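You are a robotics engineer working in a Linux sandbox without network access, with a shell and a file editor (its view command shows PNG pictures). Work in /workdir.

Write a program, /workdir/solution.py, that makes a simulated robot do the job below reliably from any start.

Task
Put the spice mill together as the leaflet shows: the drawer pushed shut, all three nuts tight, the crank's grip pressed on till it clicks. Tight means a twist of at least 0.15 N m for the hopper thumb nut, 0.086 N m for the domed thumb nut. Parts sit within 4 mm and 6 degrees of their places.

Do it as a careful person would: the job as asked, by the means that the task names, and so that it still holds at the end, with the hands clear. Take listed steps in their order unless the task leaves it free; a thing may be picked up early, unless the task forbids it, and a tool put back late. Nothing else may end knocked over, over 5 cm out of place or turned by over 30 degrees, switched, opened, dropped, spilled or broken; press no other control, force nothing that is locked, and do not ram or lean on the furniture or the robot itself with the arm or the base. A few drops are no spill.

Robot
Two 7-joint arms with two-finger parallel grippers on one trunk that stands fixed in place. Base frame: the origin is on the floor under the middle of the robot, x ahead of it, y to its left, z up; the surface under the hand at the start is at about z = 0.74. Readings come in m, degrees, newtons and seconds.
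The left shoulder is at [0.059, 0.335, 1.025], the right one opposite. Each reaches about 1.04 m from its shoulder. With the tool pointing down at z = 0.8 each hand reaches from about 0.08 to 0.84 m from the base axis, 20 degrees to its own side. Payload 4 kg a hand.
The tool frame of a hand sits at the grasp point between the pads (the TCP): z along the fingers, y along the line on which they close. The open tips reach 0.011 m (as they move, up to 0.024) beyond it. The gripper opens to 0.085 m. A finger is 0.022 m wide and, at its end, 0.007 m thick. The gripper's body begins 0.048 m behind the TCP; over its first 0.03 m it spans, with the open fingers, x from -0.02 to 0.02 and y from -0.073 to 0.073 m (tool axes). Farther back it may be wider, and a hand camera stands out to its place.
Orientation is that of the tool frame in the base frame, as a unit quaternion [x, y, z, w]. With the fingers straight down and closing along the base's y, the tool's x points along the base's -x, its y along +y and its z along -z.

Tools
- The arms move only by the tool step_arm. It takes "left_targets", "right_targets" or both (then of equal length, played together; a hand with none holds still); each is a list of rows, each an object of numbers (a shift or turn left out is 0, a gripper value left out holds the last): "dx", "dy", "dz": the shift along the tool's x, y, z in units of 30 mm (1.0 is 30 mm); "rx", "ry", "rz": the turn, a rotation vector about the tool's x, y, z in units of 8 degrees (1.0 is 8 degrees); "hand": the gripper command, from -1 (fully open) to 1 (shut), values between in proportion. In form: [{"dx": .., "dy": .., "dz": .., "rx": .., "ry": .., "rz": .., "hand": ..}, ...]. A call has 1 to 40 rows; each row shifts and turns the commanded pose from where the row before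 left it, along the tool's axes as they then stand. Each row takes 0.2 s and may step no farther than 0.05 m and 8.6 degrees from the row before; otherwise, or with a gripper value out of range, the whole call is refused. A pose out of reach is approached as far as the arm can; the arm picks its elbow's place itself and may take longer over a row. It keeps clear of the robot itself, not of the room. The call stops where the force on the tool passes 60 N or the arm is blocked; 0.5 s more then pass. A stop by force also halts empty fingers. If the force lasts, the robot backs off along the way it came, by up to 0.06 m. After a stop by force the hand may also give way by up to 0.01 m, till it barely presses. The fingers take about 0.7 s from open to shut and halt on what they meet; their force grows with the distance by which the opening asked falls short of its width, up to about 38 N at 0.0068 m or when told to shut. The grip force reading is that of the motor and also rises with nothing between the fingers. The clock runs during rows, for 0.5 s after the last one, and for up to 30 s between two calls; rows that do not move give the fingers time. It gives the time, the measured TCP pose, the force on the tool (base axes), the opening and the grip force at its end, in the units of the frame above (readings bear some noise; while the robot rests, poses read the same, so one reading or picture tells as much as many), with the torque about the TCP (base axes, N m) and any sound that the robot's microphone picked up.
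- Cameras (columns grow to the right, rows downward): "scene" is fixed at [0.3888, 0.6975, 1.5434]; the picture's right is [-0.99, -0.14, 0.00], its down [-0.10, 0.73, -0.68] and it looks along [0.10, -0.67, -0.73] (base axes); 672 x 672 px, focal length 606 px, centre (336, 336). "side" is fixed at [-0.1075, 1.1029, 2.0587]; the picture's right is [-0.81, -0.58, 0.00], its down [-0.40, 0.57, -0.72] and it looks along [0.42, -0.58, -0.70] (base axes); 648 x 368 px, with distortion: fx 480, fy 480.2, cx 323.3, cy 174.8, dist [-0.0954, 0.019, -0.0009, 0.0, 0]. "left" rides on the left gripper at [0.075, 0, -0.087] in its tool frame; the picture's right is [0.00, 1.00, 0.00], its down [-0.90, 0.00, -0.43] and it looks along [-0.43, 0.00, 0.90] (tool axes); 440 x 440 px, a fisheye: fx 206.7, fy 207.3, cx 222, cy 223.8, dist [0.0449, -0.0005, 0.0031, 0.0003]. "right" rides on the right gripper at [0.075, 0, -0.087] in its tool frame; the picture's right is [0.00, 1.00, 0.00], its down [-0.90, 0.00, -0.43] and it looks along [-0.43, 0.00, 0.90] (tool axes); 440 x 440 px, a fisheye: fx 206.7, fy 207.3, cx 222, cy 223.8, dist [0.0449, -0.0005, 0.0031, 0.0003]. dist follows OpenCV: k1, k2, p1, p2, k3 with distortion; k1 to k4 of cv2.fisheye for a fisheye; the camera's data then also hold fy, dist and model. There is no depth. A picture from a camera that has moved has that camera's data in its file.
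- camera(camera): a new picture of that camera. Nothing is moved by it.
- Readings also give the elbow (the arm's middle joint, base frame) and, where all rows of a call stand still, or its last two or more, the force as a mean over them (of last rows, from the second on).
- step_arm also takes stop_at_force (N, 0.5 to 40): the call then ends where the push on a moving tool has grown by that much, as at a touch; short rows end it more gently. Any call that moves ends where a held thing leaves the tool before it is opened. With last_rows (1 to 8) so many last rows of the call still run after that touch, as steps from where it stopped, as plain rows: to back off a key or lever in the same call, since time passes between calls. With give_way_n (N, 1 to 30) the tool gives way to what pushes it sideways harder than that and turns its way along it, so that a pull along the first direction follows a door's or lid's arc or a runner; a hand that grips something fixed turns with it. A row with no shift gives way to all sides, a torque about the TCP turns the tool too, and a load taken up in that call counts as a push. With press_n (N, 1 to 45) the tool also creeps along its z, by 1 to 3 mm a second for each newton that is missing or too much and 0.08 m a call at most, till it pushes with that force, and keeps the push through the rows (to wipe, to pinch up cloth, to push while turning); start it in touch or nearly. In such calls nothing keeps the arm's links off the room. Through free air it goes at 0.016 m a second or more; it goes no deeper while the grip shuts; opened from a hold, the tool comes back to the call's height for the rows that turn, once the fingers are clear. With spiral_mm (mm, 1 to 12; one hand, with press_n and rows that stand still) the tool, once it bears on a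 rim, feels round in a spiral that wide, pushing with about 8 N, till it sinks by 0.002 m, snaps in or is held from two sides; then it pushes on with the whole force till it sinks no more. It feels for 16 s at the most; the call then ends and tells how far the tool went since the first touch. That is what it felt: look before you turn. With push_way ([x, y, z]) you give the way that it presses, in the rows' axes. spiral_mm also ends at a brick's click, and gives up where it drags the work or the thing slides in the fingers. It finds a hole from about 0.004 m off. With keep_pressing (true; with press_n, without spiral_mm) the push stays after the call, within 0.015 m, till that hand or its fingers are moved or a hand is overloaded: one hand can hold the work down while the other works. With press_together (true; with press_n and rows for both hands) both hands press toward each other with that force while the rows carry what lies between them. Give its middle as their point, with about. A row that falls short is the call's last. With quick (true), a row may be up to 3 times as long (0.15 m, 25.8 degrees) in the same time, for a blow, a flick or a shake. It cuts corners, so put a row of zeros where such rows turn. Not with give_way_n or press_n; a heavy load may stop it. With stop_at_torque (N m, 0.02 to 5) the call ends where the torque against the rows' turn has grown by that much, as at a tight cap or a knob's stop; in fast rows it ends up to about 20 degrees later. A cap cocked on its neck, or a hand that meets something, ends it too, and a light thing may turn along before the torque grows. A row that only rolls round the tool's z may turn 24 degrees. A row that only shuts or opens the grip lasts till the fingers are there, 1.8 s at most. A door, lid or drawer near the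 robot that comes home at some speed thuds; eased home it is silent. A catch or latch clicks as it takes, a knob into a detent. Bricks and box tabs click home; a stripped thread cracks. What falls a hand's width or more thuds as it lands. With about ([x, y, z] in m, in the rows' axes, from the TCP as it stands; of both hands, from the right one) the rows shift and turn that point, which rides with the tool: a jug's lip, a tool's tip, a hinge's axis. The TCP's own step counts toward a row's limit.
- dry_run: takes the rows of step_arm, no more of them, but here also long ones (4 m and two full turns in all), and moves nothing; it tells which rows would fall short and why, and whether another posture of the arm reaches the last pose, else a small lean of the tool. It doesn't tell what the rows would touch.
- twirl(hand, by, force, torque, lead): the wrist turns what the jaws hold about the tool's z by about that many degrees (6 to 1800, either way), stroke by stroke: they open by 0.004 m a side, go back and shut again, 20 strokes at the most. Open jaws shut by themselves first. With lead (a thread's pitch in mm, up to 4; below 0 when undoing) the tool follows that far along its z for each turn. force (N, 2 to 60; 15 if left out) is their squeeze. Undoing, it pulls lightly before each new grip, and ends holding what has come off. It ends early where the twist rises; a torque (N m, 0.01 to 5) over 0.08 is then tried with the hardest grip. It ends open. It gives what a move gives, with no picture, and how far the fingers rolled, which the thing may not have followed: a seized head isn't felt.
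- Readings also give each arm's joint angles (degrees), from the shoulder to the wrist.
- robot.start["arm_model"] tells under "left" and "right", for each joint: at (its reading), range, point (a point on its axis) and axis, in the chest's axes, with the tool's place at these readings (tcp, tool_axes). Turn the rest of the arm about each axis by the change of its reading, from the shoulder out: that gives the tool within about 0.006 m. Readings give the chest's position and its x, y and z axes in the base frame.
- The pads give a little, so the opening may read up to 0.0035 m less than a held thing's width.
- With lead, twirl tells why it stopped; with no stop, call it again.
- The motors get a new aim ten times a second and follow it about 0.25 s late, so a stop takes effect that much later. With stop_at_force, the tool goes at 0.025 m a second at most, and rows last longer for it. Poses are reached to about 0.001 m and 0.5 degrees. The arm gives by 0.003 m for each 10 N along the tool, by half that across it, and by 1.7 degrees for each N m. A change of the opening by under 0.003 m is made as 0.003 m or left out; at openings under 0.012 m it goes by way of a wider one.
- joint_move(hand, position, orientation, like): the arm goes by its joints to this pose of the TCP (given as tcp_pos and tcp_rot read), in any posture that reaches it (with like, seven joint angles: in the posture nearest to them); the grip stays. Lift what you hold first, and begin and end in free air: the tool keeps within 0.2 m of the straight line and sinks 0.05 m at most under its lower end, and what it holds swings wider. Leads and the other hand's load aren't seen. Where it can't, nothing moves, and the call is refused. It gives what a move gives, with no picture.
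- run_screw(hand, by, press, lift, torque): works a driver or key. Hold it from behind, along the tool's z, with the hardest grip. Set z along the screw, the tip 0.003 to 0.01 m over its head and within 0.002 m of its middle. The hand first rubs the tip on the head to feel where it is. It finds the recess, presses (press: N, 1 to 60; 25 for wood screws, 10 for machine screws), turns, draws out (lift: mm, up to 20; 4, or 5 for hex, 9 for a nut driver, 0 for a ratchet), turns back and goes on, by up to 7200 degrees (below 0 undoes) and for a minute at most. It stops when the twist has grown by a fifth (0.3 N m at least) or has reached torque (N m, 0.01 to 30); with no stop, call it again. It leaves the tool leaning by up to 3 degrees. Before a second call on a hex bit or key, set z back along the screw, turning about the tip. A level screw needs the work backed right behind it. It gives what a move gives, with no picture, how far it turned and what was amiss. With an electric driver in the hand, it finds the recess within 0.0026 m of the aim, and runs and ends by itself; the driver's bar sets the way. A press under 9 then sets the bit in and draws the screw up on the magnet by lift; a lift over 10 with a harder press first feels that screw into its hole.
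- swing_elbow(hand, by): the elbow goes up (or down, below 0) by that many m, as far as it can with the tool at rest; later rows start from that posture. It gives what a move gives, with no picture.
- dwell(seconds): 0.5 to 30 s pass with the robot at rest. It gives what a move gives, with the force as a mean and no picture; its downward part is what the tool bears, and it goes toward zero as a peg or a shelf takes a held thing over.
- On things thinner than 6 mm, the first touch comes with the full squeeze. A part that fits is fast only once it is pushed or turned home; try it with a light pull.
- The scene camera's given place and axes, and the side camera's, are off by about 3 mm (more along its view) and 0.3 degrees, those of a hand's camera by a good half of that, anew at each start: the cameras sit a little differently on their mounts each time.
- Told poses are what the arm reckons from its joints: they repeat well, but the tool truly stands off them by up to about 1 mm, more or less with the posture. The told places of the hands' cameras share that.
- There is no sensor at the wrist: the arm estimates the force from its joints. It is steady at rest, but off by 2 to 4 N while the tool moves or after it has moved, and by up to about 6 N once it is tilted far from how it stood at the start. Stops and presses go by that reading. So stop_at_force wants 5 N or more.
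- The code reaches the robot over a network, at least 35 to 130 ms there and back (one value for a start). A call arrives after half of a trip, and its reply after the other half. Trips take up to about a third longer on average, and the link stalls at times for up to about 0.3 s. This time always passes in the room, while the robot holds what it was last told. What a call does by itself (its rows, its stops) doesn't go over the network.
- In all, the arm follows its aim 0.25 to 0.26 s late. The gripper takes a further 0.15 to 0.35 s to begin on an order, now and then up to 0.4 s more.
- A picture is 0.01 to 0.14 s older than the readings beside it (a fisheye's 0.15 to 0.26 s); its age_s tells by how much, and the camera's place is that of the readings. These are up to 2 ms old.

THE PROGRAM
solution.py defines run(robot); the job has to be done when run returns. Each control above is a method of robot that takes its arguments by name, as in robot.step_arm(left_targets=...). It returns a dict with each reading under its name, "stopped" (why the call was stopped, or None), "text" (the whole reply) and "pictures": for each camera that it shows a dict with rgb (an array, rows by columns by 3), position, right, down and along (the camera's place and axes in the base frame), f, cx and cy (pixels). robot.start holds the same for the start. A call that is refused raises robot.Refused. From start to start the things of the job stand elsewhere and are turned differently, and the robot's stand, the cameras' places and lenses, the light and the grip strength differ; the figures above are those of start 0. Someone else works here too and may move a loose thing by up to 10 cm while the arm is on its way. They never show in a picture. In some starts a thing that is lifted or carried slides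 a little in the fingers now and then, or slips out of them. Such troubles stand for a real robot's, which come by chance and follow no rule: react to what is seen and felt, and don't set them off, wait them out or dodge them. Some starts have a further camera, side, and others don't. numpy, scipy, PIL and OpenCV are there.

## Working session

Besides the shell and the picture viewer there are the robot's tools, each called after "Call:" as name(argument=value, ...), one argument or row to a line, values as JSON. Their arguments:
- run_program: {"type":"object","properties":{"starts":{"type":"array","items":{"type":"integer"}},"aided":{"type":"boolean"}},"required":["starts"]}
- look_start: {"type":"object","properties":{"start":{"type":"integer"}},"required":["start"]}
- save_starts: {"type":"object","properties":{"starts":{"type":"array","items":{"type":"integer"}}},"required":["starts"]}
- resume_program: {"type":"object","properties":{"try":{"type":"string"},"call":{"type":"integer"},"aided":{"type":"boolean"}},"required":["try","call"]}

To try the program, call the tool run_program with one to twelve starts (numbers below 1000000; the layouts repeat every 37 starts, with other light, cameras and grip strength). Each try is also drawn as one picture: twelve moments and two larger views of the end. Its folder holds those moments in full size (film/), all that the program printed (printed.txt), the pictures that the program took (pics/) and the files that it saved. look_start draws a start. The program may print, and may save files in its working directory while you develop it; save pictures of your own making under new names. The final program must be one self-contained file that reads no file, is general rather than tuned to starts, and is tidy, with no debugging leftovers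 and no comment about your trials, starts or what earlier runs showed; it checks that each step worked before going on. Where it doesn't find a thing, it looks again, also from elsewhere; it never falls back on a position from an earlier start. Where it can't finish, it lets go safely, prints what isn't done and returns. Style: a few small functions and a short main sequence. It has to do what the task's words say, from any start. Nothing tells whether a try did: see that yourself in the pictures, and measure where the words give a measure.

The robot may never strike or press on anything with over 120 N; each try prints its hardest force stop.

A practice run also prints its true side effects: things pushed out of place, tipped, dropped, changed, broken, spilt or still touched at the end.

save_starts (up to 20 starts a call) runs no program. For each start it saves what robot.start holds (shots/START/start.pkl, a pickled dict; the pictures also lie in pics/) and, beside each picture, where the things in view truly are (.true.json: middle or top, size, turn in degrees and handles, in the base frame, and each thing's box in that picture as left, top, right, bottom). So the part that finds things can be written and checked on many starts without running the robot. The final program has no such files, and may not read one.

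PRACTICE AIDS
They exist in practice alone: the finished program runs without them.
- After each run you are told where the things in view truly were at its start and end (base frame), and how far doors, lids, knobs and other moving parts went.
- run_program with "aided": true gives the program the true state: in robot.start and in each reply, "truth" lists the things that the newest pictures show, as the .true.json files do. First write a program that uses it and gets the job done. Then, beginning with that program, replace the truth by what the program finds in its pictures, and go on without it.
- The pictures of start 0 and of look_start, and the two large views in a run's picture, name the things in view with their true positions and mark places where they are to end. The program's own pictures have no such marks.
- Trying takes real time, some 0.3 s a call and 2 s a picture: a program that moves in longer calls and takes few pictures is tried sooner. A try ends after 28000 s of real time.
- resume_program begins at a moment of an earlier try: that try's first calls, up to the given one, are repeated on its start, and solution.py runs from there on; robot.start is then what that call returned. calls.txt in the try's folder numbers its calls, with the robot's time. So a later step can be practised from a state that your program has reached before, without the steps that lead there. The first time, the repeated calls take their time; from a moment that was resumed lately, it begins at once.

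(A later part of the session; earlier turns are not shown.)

```bash
cd /workdir; cat src/a_geometry.py src/b_parts.py
```

```text
"""Assembles the spice mill. Lengths are in mm, angles in degrees, poses are 4 x 4 matrices."""
import contextlib
import copy
import dataclasses
import functools
import itertools
import operator
import re
import time

import cv2
import numpy as np
from scipy import ndimage
from scipy.spatial import cKDTree
from scipy.spatial.transform import Rotation

# ---------------------------------------------------------------- poses

X, Y, Z = np.eye(3)
first = operator.itemgetter(0)


def unit(v):
    return v / (np.linalg.norm(v, axis=-1, keepdims=True) + 1e-12)


def shift(x=0.0, y=0.0, z=0.0):
    pose = np.eye(4)
    pose[:3, 3] = x, y, z
    return pose


def turn(axis, degrees):
    pose = np.eye(4)
    pose[:3, :3] = Rotation.from_rotvec(np.radians(degrees) * np.asarray(axis, float)).as_matrix()
    return pose


def inv(pose):
    return np.linalg.inv(pose)


def apply(pose, points):
    return np.asarray(points, float) @ pose[:3, :3].T + pose[:3, 3]


def rotvec(pose):
    return np.degrees(Rotation.from_matrix(pose[:3, :3]).as_rotvec())


def tilt_of(pose):
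    return np.degrees(np.arccos(np.clip(pose[2, 2], -1, 1)))


def is_level(pose):
    return bool(abs(wrap(tilt_of(pose), 180)) < 1)


def heading(vector):
    return np.degrees(np.arctan2(vector[1], vector[0]))


def wrap(angle, period=360):
    return (angle + period / 2) % period - period / 2


def grid(xs, ys):
    return np.array([(x, y, 0) for x in xs for y in ys], float)


def thinned(items, count):
    """At most count of the items, evenly spread."""
    return items[::len(items) // count + 1]


def lying(tilt, spin=0):
    """The orientation of a thing that is spun about its own axis and then tilted."""
    return turn(Y, tilt) @ turn(Z, spin)


def upright(pose):
    """The pose with its z axis set vertical by the shortest turn."""
    level = turn(unit(np.cross(pose[:3, 2], Z)), tilt_of(pose)) @ pose
    level[:3, 3] = pose[:3, 3]
    return level


# ---------------------------------------------------------------- shapes

class Box:
    bands = ()

    def __init__(self, x, y, z):
        self.low, self.high = np.array([x, y, z], float).T

    def inside(self, points):
        return np.all((points >= self.low) & (points <= self.high), -1)

    def creases(self, spacing):
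        """Points on the edges, each with the normals of the two faces that meet there."""
        middle, half, axes = (self.low + self.high) / 2, (self.high - self.low) / 2, np.eye(3)
        for k, a, b in itertools.product(range(3), (-1, 1), (-1, 1)):
            count = max(1, round(2 * half[k] / spacing))
            along = (np.arange(count)[:, None] + 0.5) / count * 2 - 1
            one, other = a * axes[k - 1], b * axes[k - 2]
            for point in middle + half * (along * axes[k] + one + other):
                yield point, one, other


class Lathe:
    """A turned solid; its profile runs anticlockwise through (radius, height) pairs."""

    def __init__(self, profile, pose=np.eye(4)):
        self.profile, self.pose = np.array(profile, float).reshape(-1, 2), pose
        ends = np.roll(self.profile, -1, 0)
        self.normals = unit(ends - self.profile) @ [[0, -1], [1, 0]]
        self.bands = [band for band in zip(self.profile, ends, self.normals) if band[2][0] > 0.1]
        r, z = self.profile[:, 0].max(), self.profile[:, 1]
        corners = apply(pose, [[-r, -r, z.min()], [r, r, z.max()]])
        self.low, self.high = corners.min(0), corners.max(0)

    def inside(self, points):
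        local = apply(inv(self.pose), points)
        r, z, odd = np.hypot(local[..., 0], local[..., 1]), local[..., 2], False
        for (r0, z0), (r1, z1) in zip(self.profile, np.roll(self.profile, -1, 0)):
            if z0 != z1:
                odd = odd ^ (((z0 > z) != (z1 > z)) & (r < r0 + (z - z0) * (r1 - r0) / (z1 - z0)))
        return odd

    def creases(self, spacing):
        for (r, z), one, other in zip(self.profile, np.roll(self.normals, 1, 0), self.normals):
            count = max(10, round(2 * np.pi * r / spacing)) if r > 0 else 0
            for angle in np.linspace(0, 2 * np.pi, count, endpoint=False):
                plane = np.array([[np.cos(angle), np.sin(angle), 0], Z]) @ self.pose[:3, :3].T
                yield (r, z) @ plane + self.pose[:3, 3], one @ plane, other @ plane

    def contour(self, eye, spacing):
        """Where the view from eye grazes the round faces: points, tangents and normals."""
        e = apply(inv(self.pose), eye)
        for start, end, normal in self.bands:
            cosine = (start[0] - normal[1] * (e[2] - start[1]) / normal[0]) / (np.hypot(e[0], e[1]) + 1e-9)
            count = max(1, round(np.hypot(*(end - start)) / spacing))
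            for side in (-1, 1) if abs(cosine) < 1 else ():
                angle = np.arctan2(e[1], e[0]) + side * np.arccos(cosine)
                plane = np.array([[np.cos(angle), np.sin(angle), 0], Z]) @ self.pose[:3, :3].T
                points = (start + (np.arange(count)[:, None] + 0.5) / count * (end - start)) @ plane
                yield np.stack(np.broadcast_arrays(points + self.pose[:3, 3], unit(end - start) @ plane,
                                                   normal @ plane), 1)


def tube(inner, outer, low, high, pose=np.eye(4)):
    return Lathe([inner, low, outer, low, outer, high, inner, high], pose)


class Shape:
    """A union of boxes and turned solids that tells which of its edges an eye sees."""

    def __init__(self, *solids, spacing=2.0, cell=0.5):
        self.solids, self.spacing, self.cell = solids, spacing, cell
        self.low = np.min([s.low for s in solids], 0) - 1.25 * cell
        self.high = np.max([s.high for s in solids], 0) + 2 * cell
        self.middle = (self.low + self.high) / 2
        points, one, other = np.array([c for s in solids for c in s.creases(spacing)]).transpose(1, 0, 2)
        outward = unit(one + other)
        flush = self.inside(points + 0.2 * one - 0.1 * other) | self.inside(points + 0.2 * other - 0.1 * one)
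        square = np.abs(np.sum(one * other, 1)) < 0.3
        real = ~(flush & square) | self.inside(points + 0.2 * outward)
        self.edges = np.stack([points, unit(np.cross(one, other)), outward], 1)[real]
        self.faces = np.stack([one, other], 1)[real]
        self.cells = np.zeros(np.ceil((self.high - self.low) / cell).astype(int), bool)
        for solid in solids:
            start, end = ((np.array([solid.low, solid.high]) - self.low) / cell).astype(int)
            part = tuple(map(slice, start, end + 1))
            self.cells[part] |= solid.inside(self.low + cell * (np.moveaxis(np.mgrid[part], 0, -1) + 0.5))
        skin = self.low + cell * (np.argwhere(self.cells & ~ndimage.binary_erosion(self.cells)) + 0.5)
        _, sparse = np.unique(np.floor(skin / (1.5 * spacing)), axis=0, return_index=True)
        self.skin = np.concatenate([skin[sparse], points])

    def inside(self, points):
        return np.any([s.inside(points) for s in self.solids], 0)

    def hides(self, points, eye):
        """Which points lie behind or in this shape, seen from eye."""
        rays = eye - points
        length = np.linalg.norm(rays, axis=1, keepdims=True)
        rays = rays / length + 1e-9
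        bounds = np.stack([self.low - points, self.high - points]) / rays
        near, far = np.maximum(bounds.min(0).max(1), 1.5 * self.cell), np.minimum(bounds.max(0).min(1), length[:, 0])
        hit = near < far
        if hit.any():
            steps = near[hit, None] + (far - near)[hit, None] * np.linspace(0, 1, 48) ** 1.5
            index = (points[hit, None] + steps[..., None] * rays[hit, None] - self.low) / self.cell
            index = np.clip(index.astype(int), 0, np.array(self.cells.shape) - 1)
            hit[hit] = self.cells[index[..., 0], index[..., 1], index[..., 2]].any(1)
        return hit

    def outline(self, eye):
        """The visible edge points with their tangents and outward directions, and which of them bound the shape."""
        facing = np.einsum('nkj,nj->nk', self.faces, unit(eye - self.edges[:, 0])) > 0.03
        sharp = np.sum(self.faces[:, 0] * self.faces[:, 1], 1) < 0.75
        shown = np.where(sharp, facing.any(1), facing.sum(1) == 1)
        edges = np.concatenate([self.edges[shown]] + [
            line for s in self.solids if s.bands for line in s.contour(eye, self.spacing)])
        lifted = edges[:, 0] + 1.2 * self.cell * edges[:, 2]
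        seen = ~self.hides(lifted, eye)
        buried = ~seen & self.inside(lifted)
        if buried.any():
            seen[buried] = ~self.hides(edges[buried, 0] + 3 * self.cell * unit(eye - edges[buried, 0]), eye)
        return edges[seen]

    @functools.cache
    def sketch(self, direction):
        """A sparse outline as seen from afar in a direction."""
        edges = self.outline(self.middle + 300 * unit(np.array(direction)))
        return thinned(edges, 70)


class Wire:
    """Straight edges that are always in sight, each given by its two ends."""

    def __init__(self, lines, spacing):
        self.edges = np.array([(point, unit(end - start), 0 * end) for start, end in np.array(lines, float)
                               for point in np.linspace(start, end, round(np.linalg.norm(end - start) / spacing) + 1)])

    def outline(self, eye):
        return self.edges


# ---------------------------------------------------------------- the hand

FULL_OPENING = 85.0
DOWN = turn(Y, 180)
CAMERA_MOUNT = shift(75, 0, -87.3) @ turn(Y, -25.46) @ turn(Z, 90)
PAD_EDGES = np.array([[-11, 42.93, -24.3, -11, 42.93, 5.7], [-6, 43, 11.06, 6, 43, 11.06],
                      [11, 44.5, 7.44, 11, 48, 7.44], [11, 49.52, -24.3, 11, 49.52, 5.7],
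                      [11, 44.32, -24.3, 11, 44.32, 5.7], [11, 44.5, -26.86, 11, 48.5, -26.86]]).reshape(-1, 2, 3)
OPEN_PADS = Wire(np.concatenate([PAD_EDGES, PAD_EDGES * [1, -1, 1]]), 1.0)
CORNERS = np.array(list(itertools.product((0, 1), repeat=3)))


def tip_reach(opening):
    """How far the fingertips stand beyond the TCP."""
    return np.sqrt(57 ** 2 - (opening / 2 - 6) ** 2) - 32.8


def hand_boxes(opening):
    """The half of the hand at y > 0 as boxes (low and high corner): finger, links, palm, wrist and fittings."""
    y, z = opening / 2, tip_reach(opening)
    return np.array([[-6, y, z - 4, 6, y + 7, z], [-11, y, z - 10, 11, y + 7.5, z - 3.6],
                     [-11, y, z - 38, 11, y + 13, z - 10],
                     [-15, y + 2, z - 50, 15, y + 26, z - 35], [-20, y, z - 68, 20, min(73, y + 45), z - 50],
                     [-20, 0, -100, 20, 44, -48], [-20, 0, -100, 20, 73, z - 68], [-40, 0, -200, 40, 40, -100],
                     [-47, 0, -370, 47, 47, -200], [-58, 0, -124, -37, 20, -82], [37, 0, -125, 99, 15, -81],
                     [38, 0, -182, 86, 47, -129]]).reshape(-1, 2, 3)


def box_corners(boxes):
    corners = boxes[:, CORNERS, np.arange(3)]
    return np.concatenate([corners, corners * [1, -1, 1]])


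def hand_gap(tool, opening, points):
    """How near the hand comes to any of the points, up to 40 mm."""
    boxes, local = hand_boxes(opening), apply(inv(tool), points)
    local[:, 1] = np.abs(local[:, 1])
    near = local[np.all((local > boxes[:, 0].min(0) - 40) & (local < boxes[:, 1].max(0) + 40), 1), None]
    outside = np.maximum(np.maximum(boxes[:, 0] - near, near - boxes[:, 1]), 0)
    return np.linalg.norm(outside, axis=2).min(initial=40)


def hand_at(height, lean, spin, bite, width):
    """A hand that closes on the z axis at this height, with its tips by bite beyond the axis."""
    return shift(z=height) @ turn(Y, -lean) @ turn(Z, spin) @ DOWN @ shift(z=bite - tip_reach(width))


# ---------------------------------------------------------------- the things on the table

TABLE_TOP, BOARD_TOP = 740.0, 752.0
FLOOR, DECK, STUD, STUD_TOP = 8.0, 66.0, 55.15, 84.0
CRANK_SEAT, CRANK_PIN, CRANK_ARM, CRANK_HUB = 62.0, 85.0, 13.2, 11.8
NUT_SEAT, DOME_SEAT, THREAD = DECK + 4, DECK + 74, 5.5

# A tint is the log of red / green and of green / blue.
GREY, WALNUT, BEECH, BRASS = (0.01, 0.02), (0.29, 0.22), (0.27, 0.39), (0.25, 0.8)


def square(half, low, high):
    return Box((-half, half), (-half, half), (low, high))


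def rod(radius, low, high, pose=np.eye(4)):
    return Lathe([0, low, radius, low, radius, high, 0, high], pose)


def pair(x, y, z):
    """A box and its mirror image across x = 0."""
    return Box(x, y, z), Box((-x[1], -x[0]), y, z)


def all_round(pose, step=15):
    return [pose @ turn(Z, angle) for angle in np.arange(0, 360, step)]


@dataclasses.dataclass(eq=False)
class Hold:
    pose: np.ndarray  # of the hand, in the frame of the thing
    width: float  # between the fingers
    length: float  # of the line along which the pads touch the thing


@dataclasses.dataclass(eq=False)
class Thing:
    """Something on the table. Its own z axis points up when it stands on its foot, which is at z = 0."""

    name: str
    shape: Shape
    tint: tuple = GREY
    radius: float = 0  # of its body
    period: int = 0  # it looks the same when turned by this angle; 0 for a round thing
    tilts: tuple = (0,)  # at which it can lie
    width: float = 0  # between the fingers
    tips: float = 0  # the height of the fingertips when it is held from above
    band: tuple = ()  # the heights between which the fingers can hold it from the side
    seats: list = ()  # the poses in the case to which it may be brought
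    entry: float = 0  # how far over its seat it meets what guides it there
    handles: tuple = (np.eye(4),)  # where it is held across the y axis; the first suits its mounting
    falls: tuple = ()  # further tilts and spins at which it can lie after a fall
    topples: tuple = ()  # tilts and spins from which it topples onto its foot
    fallen: bool = False
    pose: np.ndarray = None  # None while it is not known where it is
    seat: np.ndarray = None  # its pose in the case, once it is mounted
    turned: float = 0  # how far it has been screwed on

    @property
    def core(self):
        return np.array([0, 0, self.shape.middle[2] if self.tint is not GREY else 8])

    @property
    def elbowroom(self):
        """How far from the case its core has to be for the hand to get at it."""
        if tilt_of(self.pose) > 20 or self.name == "crank":
            return 62
        return self.radius + (44 if self.name == "drawer" else 24)

    def alike(self, pose):
        """The poses that look the same as this one."""
        return all_round(pose, self.period or 15)

    def holds(self):
        """All ways to hold it; the first two suit its mounting."""
        return [*top_holds(self), *side_holds(self), *odd_holds(self)]


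def top_holds(thing):
    for lean, handle, spin in itertools.product((0, 12, -12), thing.handles, (0, 180)):
        pose = handle @ hand_at(thing.tips + abs(lean) / 9, lean, spin, 0, thing.width)
        yield Hold(pose, thing.width, 12 - abs(lean) / 1.5)


def side_holds(thing):
    """The leaning holds in which the pads touch enough of the thing's band, and the hand touches nothing else of it."""
    heights = np.linspace(*thing.band, 5)[1:4] if thing.band else ()
    leans = range(-45, 46, 15) if thing.period else range(0, 181, 10)
    for height, lean, spin, bite in itertools.product(heights, leans, (0, 180), (2, 6)):
        pose = hand_at(height, lean, spin, bite, thing.width)
        x, _, z = apply(inv(pose), np.outer(np.arange(*thing.band) + 0.5, Z)).T
        depth = tip_reach(thing.width) - z
        length = np.sum((depth > 0.5) & (np.abs(x) < np.minimum(10, 5 + depth)))
        yield from (Hold(handle @ pose, thing.width, min(length, 12)) for handle in thing.handles
                    if length >= 5 and hand_gap(handle @ pose, thing.width + 3, thing.shape.skin) > 0)


def odd_holds(thing):
    """A short round thing by its ends, the hopper by its funnel, the crank by its arm or by the faces of its hub."""
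    def both_ways(frame, height, lean, bite, width, length):
        return [Hold(frame @ hand_at(height, lean, spin, bite, width), width, length) for spin in (0, 180)]

    tall = thing.shape.edges[:, 0, 2].max()
    if not thing.period and tall < 50:
        yield from (Hold(hand_at(tall / 2, 90, spin, 5, tall), tall, 7) for spin in (90, 270))
    if thing.name == "hopper":
        for lean in (55, 75):
            yield from both_ways(turn(Z, -90), 20, lean, 7, 73, 4)
    if thing.name == "crank":
        for x, lean in itertools.product((40, 60), (0, 12, -12)):
            yield from both_ways(shift(x), 1 + abs(lean) / 9, lean, 0, CRANK_ARM, 6 - x / 30)
        for x, lean in ((45, -123), (38, 130), (35, 180)):
            yield from both_ways(shift(x), 3, lean, 4, CRANK_ARM, 6)
        for side in (90, -90):
            yield from both_ways(shift(z=CRANK_HUB / 2) @ turn(X, side), 3, 0, 0, CRANK_HUB, 12)


CASE = Shape(square(69.8, 0, 9.6), square(69.8, 56.3, 65.5), *pair((47.5, 60), (-58.5, 58.5), (9.6, 56.3)),
             Box((-47.5, 47.5), (46, 58.5), (9.6, 56.3)), tube(22, 26, 65.5, 71.5),
             Box((-22, 22), (-4.3, 4.3), (64, 66.2)),
             rod(3, 65.5, STUD_TOP, shift(STUD, STUD)), rod(3, 65.5, STUD_TOP, shift(-STUD, -STUD)), spacing=3, cell=1)
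DRAWER = Shape(*pair((41, 46), (-52, 52), (0, 43.4)), Box((-41, 41), (-52, -47), (0, 43.4)),
               Box((-41, 41), (47, 52), (0, 43.4)), Box((-41, 41), (-47, 47), (0, 5)),
               Lathe([0, 0, 3, 0, 3, 8, 9, 10, 9, 16, 6, 18, 0, 18], shift(0, -52, 23.5) @ turn(X, 90)),
               spacing=3, cell=1)
DRAWER_BODY = Shape(Box((-46, 46), (-52, 52), (0, 43)), spacing=10, cell=2)
RING = Shape(tube(15, 21, 0, 15.5))
SPINDLE = Shape(Lathe([0, 0, 13.7, 0, 13.7, 2.6, 5, 18.6, 5, CRANK_SEAT, 0, CRANK_SEAT]),
                square(3.5, CRANK_SEAT, 73), rod(3, 73, 85), spacing=1.5)
HOPPER = Shape(Lathe([26.7, 0, 30, 0, 30, 14, 41, 48, 38, 48, 26.7, 12]), tube(5.8, 11, 40, 54),
               *pair((9, 38), (-4.8, 4.8), (46, 49.7)), *pair((29, 74), (-7.8, 7.8), (0, 3.8)),
               tube(3.7, 10.3, 0, 3.8, shift(78)), tube(3.7, 10.3, 0, 3.8, shift(-78)), cell=0.7)
CRANK = Shape(*pair((4, 11), (-11, 11), (0, CRANK_HUB)), Box((-4, 4), (-11, -4), (0, CRANK_HUB)),
              Box((-4, 4), (4, 11), (0, CRANK_HUB)), Box((11, 79), (-CRANK_ARM / 2, CRANK_ARM / 2), (0, 6)),
              rod(10, 0, 6, shift(CRANK_PIN)), rod(2.8, 6, 19.3, shift(CRANK_PIN)), spacing=1.5)
NUT = Shape(Lathe([2.8, 0, 7, 0, 7, 5.3, 11, 5.3, 11, 17, 2.8, 17]), spacing=1.5)
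DOME = Shape(Lathe([3, 0, 12, 0, 12, 12, 10.5, 12, 9, 17.3, 3.6, 21, 0, 21, 0, 12, 3, 12]), spacing=1.5)
GRIP = Shape(Lathe([3, 0, 8.8, 0, 8.8, 15, 12.8, 19.6, 13.7, 28.8, 11.9, 31.6, 6.4, 36, 0, 36, 0, 14, 3, 14]),
             spacing=1.5)
LEAFLET = Shape(Box((0, 4), (-210, 210), (0, 326)), spacing=6, cell=2)
BOARD = Shape(Box((-165, 165), (-300, 300), (0, 12)), Box((-100, -60), (-129, -121), (12, 20)),
              Box((-100, -60), (-192, -184), (12, 20)), spacing=5, cell=2)
BOARD.skin = np.concatenate([BOARD.edges[:, 0], BOARD.skin[BOARD.skin[:, 2] > 13]])  # only its rim and rails hinder


def make_things():
    walls = shift(24, -49.5), shift(0, 49.5), shift(43.5) @ turn(Z, 90), shift(-43.5) @ turn(Z, 90)
    studs = [all_round(shift(side * STUD, side * STUD, NUT_SEAT + THREAD)) for side in (1, -1)]
    deck, top = all_round(shift(z=DECK)), all_round(shift(z=DOME_SEAT + THREAD))
    things = [
        Thing("board", BOARD),
        Thing("leaflet", LEAFLET),
        Thing("case", CASE, WALNUT, 70, 360, (0,), 52, DECK + 0.7, handles=all_round(np.eye(4), 30)[:6]),
        Thing("drawer", DRAWER, BEECH, 46, 360, (0,), 5, 23, (22, 44), [shift(0, -130, FLOOR)], handles=walls),
        Thing("hopper", HOPPER, BRASS, 41, 180, (0,), 22, 39, (40, 54), deck[3::12], 46,
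              falls=((78, 90), (78, 72), (78, 108))),
        Thing("grip", GRIP, BEECH, 14, 0, (0, 80, 138, 180), 27, 16, (20, 31), top, 12.5),
        Thing("domed nut", DOME, BRASS, 12, 0, (0, 90, 120, 150), 24, 3, (0, 12), top, 6.5),
        Thing("crank", CRANK, GREY, 11, 360, (0,), 22, 2, (0, 12), top, 23,
              falls=((90, 90), (90, -90), (185, 0)), topples=((52, 90), (52, -90), (67, 180), (73, 0))),
        Thing("ring", RING, GREY, 21, 0, (0, 90), 42, 7.5, (0, 16), deck, 6),
        Thing("spindle", SPINDLE, GREY, 14, 0, (0, 98, 70, 57), 10, 45, (24, 44), deck, 16),
        Thing("first nut", NUT, GREY, 11, 0, (0, 90, 50, 180), 22, 9, (5, 17), studs[0], 8.5),
        Thing("second nut", NUT, GREY, 11, 0, (0, 90, 50, 180), 22, 9, (5, 17), studs[1], 8.5),
    ]
    return {thing.name: thing for thing in things}
```

```bash
cd /workdir; cat src/c_vision.py src/d_arm.py
```

```text
# ---------------------------------------------------------------- pictures

OPPONENT = np.array([[1, 1, 1], [2.4, -2.4, 0], [1.2, 1.2, -2.4]], np.float32).T / 3


class View:
    """A picture of a hand's fisheye camera, with the pose of that camera and of the hand."""

    def __init__(self, picture, pose, tool, opening):
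        self.tool = tool
        self.place(pose)
        self.focal, self.centre = np.array([picture["f"], picture["fy"]]), np.array([picture["cx"], picture["cy"]])
        self.bend = np.append(picture["dist"][::-1], 1.0)
        self.rgb = cv2.GaussianBlur(picture["rgb"].astype(np.float32), (0, 0), 0.5)
        self.image = self.rgb @ OPPONENT
        self.tint = -np.diff(np.log(self.rgb + 10), axis=2)
        self.free = np.zeros(self.rgb.shape[:2], np.uint8)
        self.free[4:-4, 4:-4] = 1
        self.free &= cv2.circle(np.zeros_like(self.free), tuple(self.centre.astype(int)), 240, 1, -1)
        for corners in box_corners(hand_boxes(opening)[:7]).astype(float):
            frame = (corners[:, None] + np.linspace(0, 1, 5)[:, None, None, None] * (corners - corners[:, None]))
            pixels = self.project(apply(tool, frame.reshape(-1, 3))).astype(np.int32)
            cv2.fillConvexPoly(self.free, cv2.convexHull(pixels), 0)

    def place(self, pose):
        self.eye, self.from_base = pose[:3, 3], inv(pose)

    def project(self, points):
        local = apply(self.from_base, points)
        radius = np.hypot(local[..., :1], local[..., 1:2]) + 1e-9
        angle = np.minimum(np.arctan2(radius, local[..., 2:]), 1.6)
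        return self.centre + self.focal * local[..., :2] / radius * angle * np.polyval(self.bend, angle ** 2)

    def index(self, pixels):
        index = np.clip(np.rint(pixels).astype(int), 0, np.array(self.free.shape[::-1]) - 1)
        return index[..., 1], index[..., 0]

    def shows(self, pixels):
        return self.free[self.index(pixels)] > 0

    def ridges(self):
        """How clearly an edge runs through each pixel, for each of eight directions."""
        smooth = cv2.GaussianBlur(self.image, (0, 0), 0.6)
        down, right = np.gradient(smooth, axis=(0, 1)) / (smooth[..., :1] + 25)
        angles = np.arange(8) * np.pi / 8
        slopes = np.array([np.linalg.norm(right * np.cos(a) + down * np.sin(a), axis=2) for a in angles])
        return np.clip((np.roll(slopes, 4, 0) - slopes) / 0.05 - 0.15, 0, 1).astype(np.float32)

    def knots(self):
        """Where edges of all directions lie close together, as round a small thing."""
        return np.sort([cv2.GaussianBlur(ridge, (0, 0), 5) for ridge in self.ridges], 0)[:4].mean(0)

    def sees(self, points, others=()):
        seen = self.shows(self.project(points))
        for other, place in others:
            if seen.any():
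                seen[seen] = ~other.hides(apply(inv(place), points[seen]), apply(inv(place), self.eye))
        return seen

    def tints(self, points, others=()):
        return self.tint[self.index(self.project(points[self.sees(points, others)]))]

    def sample(self, image, pixels):
        pixels = pixels.astype(np.float32)
        return cv2.remap(image, pixels[..., 0], pixels[..., 1], cv2.INTER_CUBIC, borderMode=cv2.BORDER_REPLICATE)

    def outline(self, shape, pose):
        return shape.outline(apply(inv(pose), self.eye))

    def edges(self, shape, pose, others=()):
        """The edge points of a shape, in its own frame, that this picture should show."""
        edges = self.outline(shape, pose)
        return edges[self.sees(apply(pose, edges[:, 0]), others)]

    def probe(self, edges, pose, reach):
        """For each edge point: its pixel, its normal, and the offset and contrast of the nearest edge across it."""
        pixels = self.project(apply(pose, edges[:, 0]))
        along = unit(self.project(apply(pose, edges[:, 0] + 0.1 * edges[:, 1])) - pixels)
        normal = along @ [[0, 1], [-1, 0]]
        offsets = np.arange(-reach - 1, reach + 1.1, 0.5)
        line = pixels[:, None] + offsets[:, None] * normal[:, None]
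        before, middle, after = (self.sample(self.image, line + k * along[:, None]) for k in (-1, 0, 1))
        level = middle[:, 1:-1, 0] + 25
        across = np.linalg.norm((before + middle + after)[:, 2:] - (before + middle + after)[:, :-2], axis=2) / 3
        slope = across / level
        left, peak, right = across[:, :-2], across[:, 1:-1], across[:, 2:]
        contrast = (slope - np.linalg.norm(after - before, axis=2)[:, 1:-1] / 2 / level)[:, 1:-1]
        merit = np.sqrt(np.clip(contrast, 0, 0.15)) * np.exp(-(offsets[2:-2] / reach) ** 2)
        merit *= (peak >= left) & (peak > right)
        best = np.arange(len(edges)), merit.argmax(1)
        fine = 0.25 * (left - right)[best] / np.minimum((left + right - 2 * peak)[best], -1e-6)
        return pixels, normal, offsets[2:-2][best[1]] + np.clip(fine, -0.5, 0.5), contrast[best] * (merit[best] > 0)


def nudged(pose, step, pivot):
    """The pose turned about pivot and shifted, by a step given in the base frame."""
    return shift(*pivot + step[:3]) @ turn(step[3:], 1) @ shift(*-pivot) @ pose


def fit(shape, pose, views, slack, others=(), reaches=(5, 4, 3, 2, 2, 1.5), frame=None):
    """Draws a shape onto the edges in the views; slack is how far it may shift and turn in the frame."""
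    frame = shift(*pose[:3, 3]) if frame is None else frame
    axes, pivot = np.kron(np.eye(2), frame[:3, :3]), frame[:3, 3]
    prior, total = axes @ np.diag(1 / np.square(slack)) @ axes.T, np.zeros(6)
    for count, reach in enumerate(reaches):
        if count % 3 == 0:
            outlines = [(view, view.edges(shape, pose, others)) for view in views]
        rows, gaps, weights = [np.zeros((0, 6))], [[]], [[]]
        for view, edges in outlines:
            if len(edges):
                pixels, normal, offset, contrast = view.probe(edges, pose, reach)
                points = apply(pose, edges[:, 0])
                pull = np.sum((view.project(points + 0.1 * np.eye(3)[:, None]) - pixels) * normal, 2).T / 0.1
                rows.append(np.hstack([pull, np.radians(np.cross(points - pivot, pull))]))
                gaps.append(offset)
                weights.append(np.clip(contrast / 0.06 - 0.15, 0, 1))
        rows, gaps, weights, step = np.vstack(rows), np.concatenate(gaps), np.concatenate(weights), np.zeros(6)
        for width in (reach, reach / 2, reach / 3, reach / 3):
            trust = weights / (1 + ((gaps - rows @ step) / width) ** 2) ** 2 / width ** 2 / 4
            step = np.linalg.solve(rows.T * trust @ rows + prior, rows.T * trust @ gaps - prior @ total)
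        pose, pivot, total = nudged(pose, step, pivot), pivot + step[:3], total + step
    return pose


def support(shape, pose, views, others=()):
    """The share of the shape's edges that the views show, and the number of edge points tested."""
    found = [[]]
    for view in views:
        edges = view.edges(shape, pose, others)
        if len(edges):
            _, _, offset, contrast = view.probe(edges, pose, 1.5)
            found.append(np.clip(contrast / 0.05 - 0.15, 0, 1) * np.exp(-(offset / 1.1) ** 2))
    found = np.concatenate(found)
    return found.sum() / (len(found) + 5), len(found)


def scan(shape, pose, views, offsets):
    """Roughly how well the views show the shape when it is shifted by each of the offsets."""
    found, tested = 0, 0
    for view in views:
        edges = shape.sketch(tuple(np.rint(5 * unit(apply(inv(pose), view.eye) - shape.middle))))
        points = apply(pose, edges[:, 0])
        along = view.project(apply(pose, edges[:, 0] + edges[:, 1])) - view.project(points)
        direction = np.rint(heading(along.T) / 22.5).astype(int) % 8
        index = view.index(view.project(points + offsets[:, None]))
        found = found + np.mean(view.ridges[(direction, *index)] * view.free[index], 1)
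        tested = tested + np.mean(view.free[index], 1)
    return found / (tested + 0.3)


# ---------------------------------------------------------------- the arms

CRUISE, UPPER_ARM, FOREARM, WRIST, SWIVEL = 1000.0, 421.0, 314.5, 310.0, -20.0


class Trouble(Exception):
    """A step went wrong, so that it has to be tried afresh."""


def lean_and_yaw(tool):
    """Splits a hand's orientation into its lean from straight down (a rotation vector) and its yaw."""
    swing = unit(np.cross(-Z, tool[:3, 2])) * (180 - tilt_of(tool))
    return np.r_[swing, heading(-(turn(swing, -1) @ tool)[:3, 0])]


def at_height(pose, height):
    return shift(z=height - pose[2, 3]) @ pose


def between(start, goal, pace):
    """The poses of a straight move from start to goal, pace mm apart."""
    step = np.r_[goal[:3, 3] - start[:3, 3], rotvec(goal @ inv(start))]
    count = int(max(np.linalg.norm(step[:3]) / pace, np.linalg.norm(step[3:]) / min(8.2, pace))) + 1
    return [nudged(start, step * (k + 1) / count, start[:3, 3]) for k in range(count)]


class Arm:
    def __init__(self, robot, name, bench):
        self.robot, self.name, self.bench = robot, name, bench
        self.side = 1 if name == "left" else -1
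        self.shoulder = 1000 * np.array(robot.start["chest position"]) + (59, 335 * self.side, 0)
        self.mount, self.cast, self.busy = CAMERA_MOUNT, 0, False
        self.held, self.hold, self.in_hand = None, None, None
        self.home = shift(330, 420 * self.side, 1040) @ turn(Z, 120 * self.side) @ DOWN
        self.read(robot.start)
        self.aim = self.pose

    @property
    def partner(self):
        return self.bench.arms[self is self.bench.arms[0]]

    @property
    def load(self):
        """The pose of what the hand holds."""
        return self.pose @ self.in_hand

    def stretch(self, wrist):
        return np.linalg.norm(wrist - self.shoulder, axis=-1)

    def spans(self, goal):
        """Whether goal is within the arm's length and away from where the other hand is parked."""
        ends = apply(goal, [0 * Z, -WRIST * Z])
        return 280 < self.stretch(ends[1]) < 730 and np.hypot(*(ends - self.partner.home[:3, 3]).T[:2]).min() > 220

    def drawn_in(self, pose):
        """The pose shifted toward the shoulder till the arm reaches it with ease."""
        wrist = apply(pose, -WRIST * Z) - self.shoulder
        excess = np.hypot(*wrist[:2]) - np.sqrt(705 ** 2 - wrist[2] ** 2)
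        return shift(*-max(0, excess) * unit(wrist[:2])) @ pose

    def solve(self, goal):
        """Joint angles with the elbow up and the wrist bent down that about reach goal, or None."""
        if not self.spans(goal):
            return None
        wrist = apply(goal, -WRIST * Z) - self.shoulder
        elbow = np.degrees(np.arccos((wrist @ wrist - UPPER_ARM ** 2 - FOREARM ** 2) / (2 * UPPER_ARM * FOREARM)))
        forearm = turn(Z, SWIVEL * self.side) @ turn(Y, elbow)
        x, y, z = UPPER_ARM * Z + FOREARM * forearm[:3, 2]
        out = np.sqrt(max(0, wrist[:2] @ wrist[:2] - y ** 2))
        yaw, pitch = heading(wrist) - heading((out, y)), heading((wrist[2], out)) - heading((z, x))
        hand = inv(turn(Z, yaw) @ turn(Y, pitch) @ forearm) @ goal @ turn(Z, 180)
        twist, bend, roll = Rotation.from_matrix(hand[:3, :3]).as_euler("ZYZ", degrees=True)
        joints = np.array([-self.side * yaw, pitch, SWIVEL, elbow, self.side * twist, bend, self.side * roll])
        return joints if abs(twist) < 120 and 15 < bend < 112 and abs(roll) < 160 else None

    def read(self, reply):
        self.reply, self.stopped = reply, reply["stopped"]
        self.pose = shift(*1000 * np.array(reply[self.name + "_tcp_pos"]))
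        self.pose[:3, :3] = Rotation.from_quat(reply[self.name + "_tcp_rot"]).as_matrix()
        self.opening, self.joints = 1000 * reply[self.name + "_grip_width"], reply[self.name + "_joint angles"]
        self.bench.sounds += str(reply.get("heard", ""))

    def rows(self, poses):
        steps = [inv(a) @ b for a, b in zip([self.aim, *poses], poses)]
        rows = [np.r_[step[:3, 3] / 30, rotvec(step) / 8].tolist() for step in steps]
        return {self.name + "_targets": [dict(zip(("dx", "dy", "dz", "rx", "ry", "rz"), row)) for row in rows]}

    def follow(self, poses, **options):
        """Moves through the poses; tells whether the hand got to the last one without a stop."""
        for batch in (poses[k:k + 40] for k in range(0, len(poses), 40)):
            self.read(self.robot.step_arm(**self.rows(batch), **options))
            yielded = self.stopped or "press_n" in options or "out of reach" in self.reply["text"]
            self.aim = self.pose if yielded else batch[-1]
            self.check_load()
            if self.stopped:
                return False
        return True

    def line(self, goal, pace=25, **options):
        return self.follow(between(self.aim, goal, pace), **options)

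    def rise(self, height, pace=25, **options):
        return self.line(shift(z=height) @ self.aim, pace, **options)

    def roll(self, step, count):
        """Turns the hand about its own axis."""
        self.follow([self.aim @ turn(Z, step * (k + 1)) for k in range(count)])

    def settle(self, goal, like=None):
        """Goes to goal by the joints, which is more exact than a straight move."""
        self.read(self.robot.joint_move(hand=self.name, position=(goal[:3, 3] / 1000).tolist(),
                                        orientation=Rotation.from_matrix(goal[:3, :3]).as_quat().tolist(),
                                        like=list(map(float, self.joints if like is None else like))))
        self.aim = self.pose if self.stopped else goal
        self.check_load()
        if self.stopped:
            raise Trouble(f"the {self.name} hand was stopped: {self.stopped}")

    def set_fingers(self, opening):
        row = {"hand": float(np.clip(1 - 2 * opening / FULL_OPENING, -1, 1))}
        self.read(self.robot.step_arm(**{self.name + "_targets": [row]}))

    def twirl(self, angle, torque):
        """Screws on what is between the fingers; tells how far they rolled and whether the twist rose to torque."""
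        self.read(self.robot.twirl(hand=self.name, by=angle, lead=1.0, force=15, torque=torque))
        self.aim = self.pose
        if self.stopped and "twist" not in self.stopped:
            raise Trouble(f"the turning ended early: {self.stopped}")
        return self.reply.get("fingers rolled", 0), "torque asked" in (self.stopped or "")

    def check_load(self):
        """Notes where the load is now, or that it has been lost."""
        thing = self.held
        if thing is None:
            return
        if self.opening < max(1.5, self.hold.width - 8) or re.search("left the|slipped out", self.stopped or ""):
            self.held, thing.fallen = None, True
            self.bench.put(thing, None)
            raise Trouble(f"the {thing.name} slipped out of the fingers")
        self.bench.put(thing, self.load)

    def release(self):
        self.held = None
        self.set_fingers(self.hold.width + 10)

    def withdraw(self, distance=40):
        self.line(self.aim @ shift(z=-distance), 10)

    def park(self):
        """Takes the hand out of the way, and the arm back to an easy posture."""
        if self.aim is not self.home:
            self.go(self.home, 30)
            self.settle(self.home, self.solve(self.home))

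    def look(self):
        time.sleep(0.4)  # a picture is older than its readings, so the hand has to be at rest for a moment
        picture, tool = self.robot.camera(camera=self.name)["pictures"][self.name], np.eye(4)
        tool[:3, :3] = Rotation.from_matrix(np.stack([picture[k] for k in ("right", "down", "along")], 1)).as_matrix()
        tool = tool @ inv(CAMERA_MOUNT)
        tool[:3, 3] = self.pose[:3, 3]
        view = View(picture, tool @ self.mount, tool, self.opening)
        view.tint -= self.cast
        return view

    def calibrate(self, views):
        """Learns how the camera sits on its mount from where the open pads show in the views."""
        unmasked = [copy.copy(view) for view in views]
        for view in unmasked:
            view.place(self.mount)
            view.free = np.ones_like(view.free)
        pads = [fit(OPEN_PADS, shift(*start), unmasked, [5, 5, 5, 0.01, 0.01, 0.01])
                for start in itertools.product((-3, 0, 3), (-2, 0, 2), (-4, 0, 4))]
        self.mount = inv(max(pads, key=lambda pose: support(OPEN_PADS, pose, unmasked)[0])) @ self.mount
        for view in views:
            view.place(view.tool @ self.mount)

    def clearance(self, tool):
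        return self.bench.clearance(tool, self.opening, self.held, self.in_hand)

    def sole(self, tool):
        """The height of the lowest point of the load, or of the empty hand."""
        points = apply(self.in_hand, self.held.shape.skin) if self.held else box_corners(hand_boxes(self.opening))
        return apply(tool, points)[..., 2].min()

    def route(self, goal, margin, winding=0, bow=0):
        """Poses from here to goal in a bow, raised wherever the hand or its load comes near something, and on a long
        way over all loose parts. The case is heavy and offers little hold, so it stays low."""
        start, end = lean_and_yaw(self.aim), lean_and_yaw(goal)
        end[3] = start[3] + winding + wrap(end[3] - start[3] - winding)
        way, swing = goal[:3, 3] - self.aim[:3, 3], end - start
        count = int(max(np.linalg.norm([*way, np.pi * bow]) / 22, (np.linalg.norm(swing[:3]) + abs(swing[3])) / 8)) + 1
        high = np.hypot(*way[:2]) > 50 and self.held is not self.bench.case
        poses, heights, floor = [], [], high * self.bench.skyline(self.held)
        for share in np.linspace(0, 1, count + 1):
            angles, along = start + share * swing, share * way + bow * np.sin(np.pi * share) * unit(np.cross(Z, way))
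            poses.append(shift(*self.aim[:3, 3] + along) @ turn(angles[:3], 1) @ turn(Z, angles[3]) @ DOWN)
            lifts = np.arange(max(0, floor - self.sole(poses[-1])), 300, 8)
            clear = (lift for lift in lifts if self.clearance(shift(z=lift) @ poses[-1]) >= margin)
            heights.append(poses[-1][2, 3] + (next(clear, 300) if 0 < share < 1 else 0))
        heights = np.minimum(np.maximum.accumulate(heights), np.maximum.accumulate(heights[::-1])[::-1])
        path = [self.aim]
        for pose, height in zip(poses[1:], heights[1:]):
            pose, climb = at_height(pose, height), height - path[-1][2, 3]
            if abs(climb) > abs(way[2]) / count + 1:
                corner = at_height(path[-1], height) if climb > 0 else at_height(pose, path[-1][2, 3])
                path += between(path[-1], corner, 25)
            path += between(path[-1], pose, 25)
        return path[1:]

    def hazard(self, path):
        """How long the load is in the air; worse where it is over other things or near the board's edge."""
        loads = [self.bench.resting(self.held, pose @ self.in_hand) for pose in path]
        crowded = sum(self.bench.room(self.held, shift(z=z) @ load) < 20 for load in loads for z in (0, 50))
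        off_board = sum(self.bench.ground(load[:3, 3], -25) < BOARD_TOP for load in loads)
        return len(path) + 3 * crowded + 3 * off_board + 100 * sum(self.solve(pose) is None for pose in path)

    def in_reach(self, path):
        sparse = thinned(path[::-1], 40)[::-1]
        return "fall short" not in self.robot.dry_run(**self.rows(sparse))["text"]

    def go(self, goal, margin=20):
        """Takes the hand to goal, clear of everything; by the joints, high up, if the posture has to change."""
        joints = self.solve(goal)
        if joints is None:
            raise Trouble(f"the {self.name} hand does not reach where it is needed")
        route = functools.partial(self.route, goal, margin, self.side * (self.joints[6] - joints[6]))
        path = min(map(route, (0, 45, -45, 90, -90, 140, -140)), key=self.hazard) if self.held else route()
        if self.joints[5] < 0 or abs(self.joints[2] - joints[2]) > 45 or not self.in_reach(path):
            height = max(CRUISE, *(pose[2, 3] for pose in path))
            self.follow(self.route(self.drawn_in(at_height(self.aim, height)), margin))
            self.settle(self.drawn_in(shift(*goal[:2, 3], height) @ turn(Z, lean_and_yaw(goal)[3]) @ DOWN), joints)
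            path = self.route(goal, margin)
        floor = self.bench.skyline(self.held) - 8
        low = len(list(itertools.takewhile(lambda pose: self.sole(pose) < floor, path[::-1])))
        if not (self.follow(path[:len(path) - low]) and self.follow(path[len(path) - low:], stop_at_force=10)
                and np.linalg.norm(self.pose[:3, 3] - goal[:3, 3]) < 12):
            self.aim = self.pose
            raise Trouble(f"the {self.name} hand did not get to its goal: {self.stopped}")
        self.settle(goal)
```

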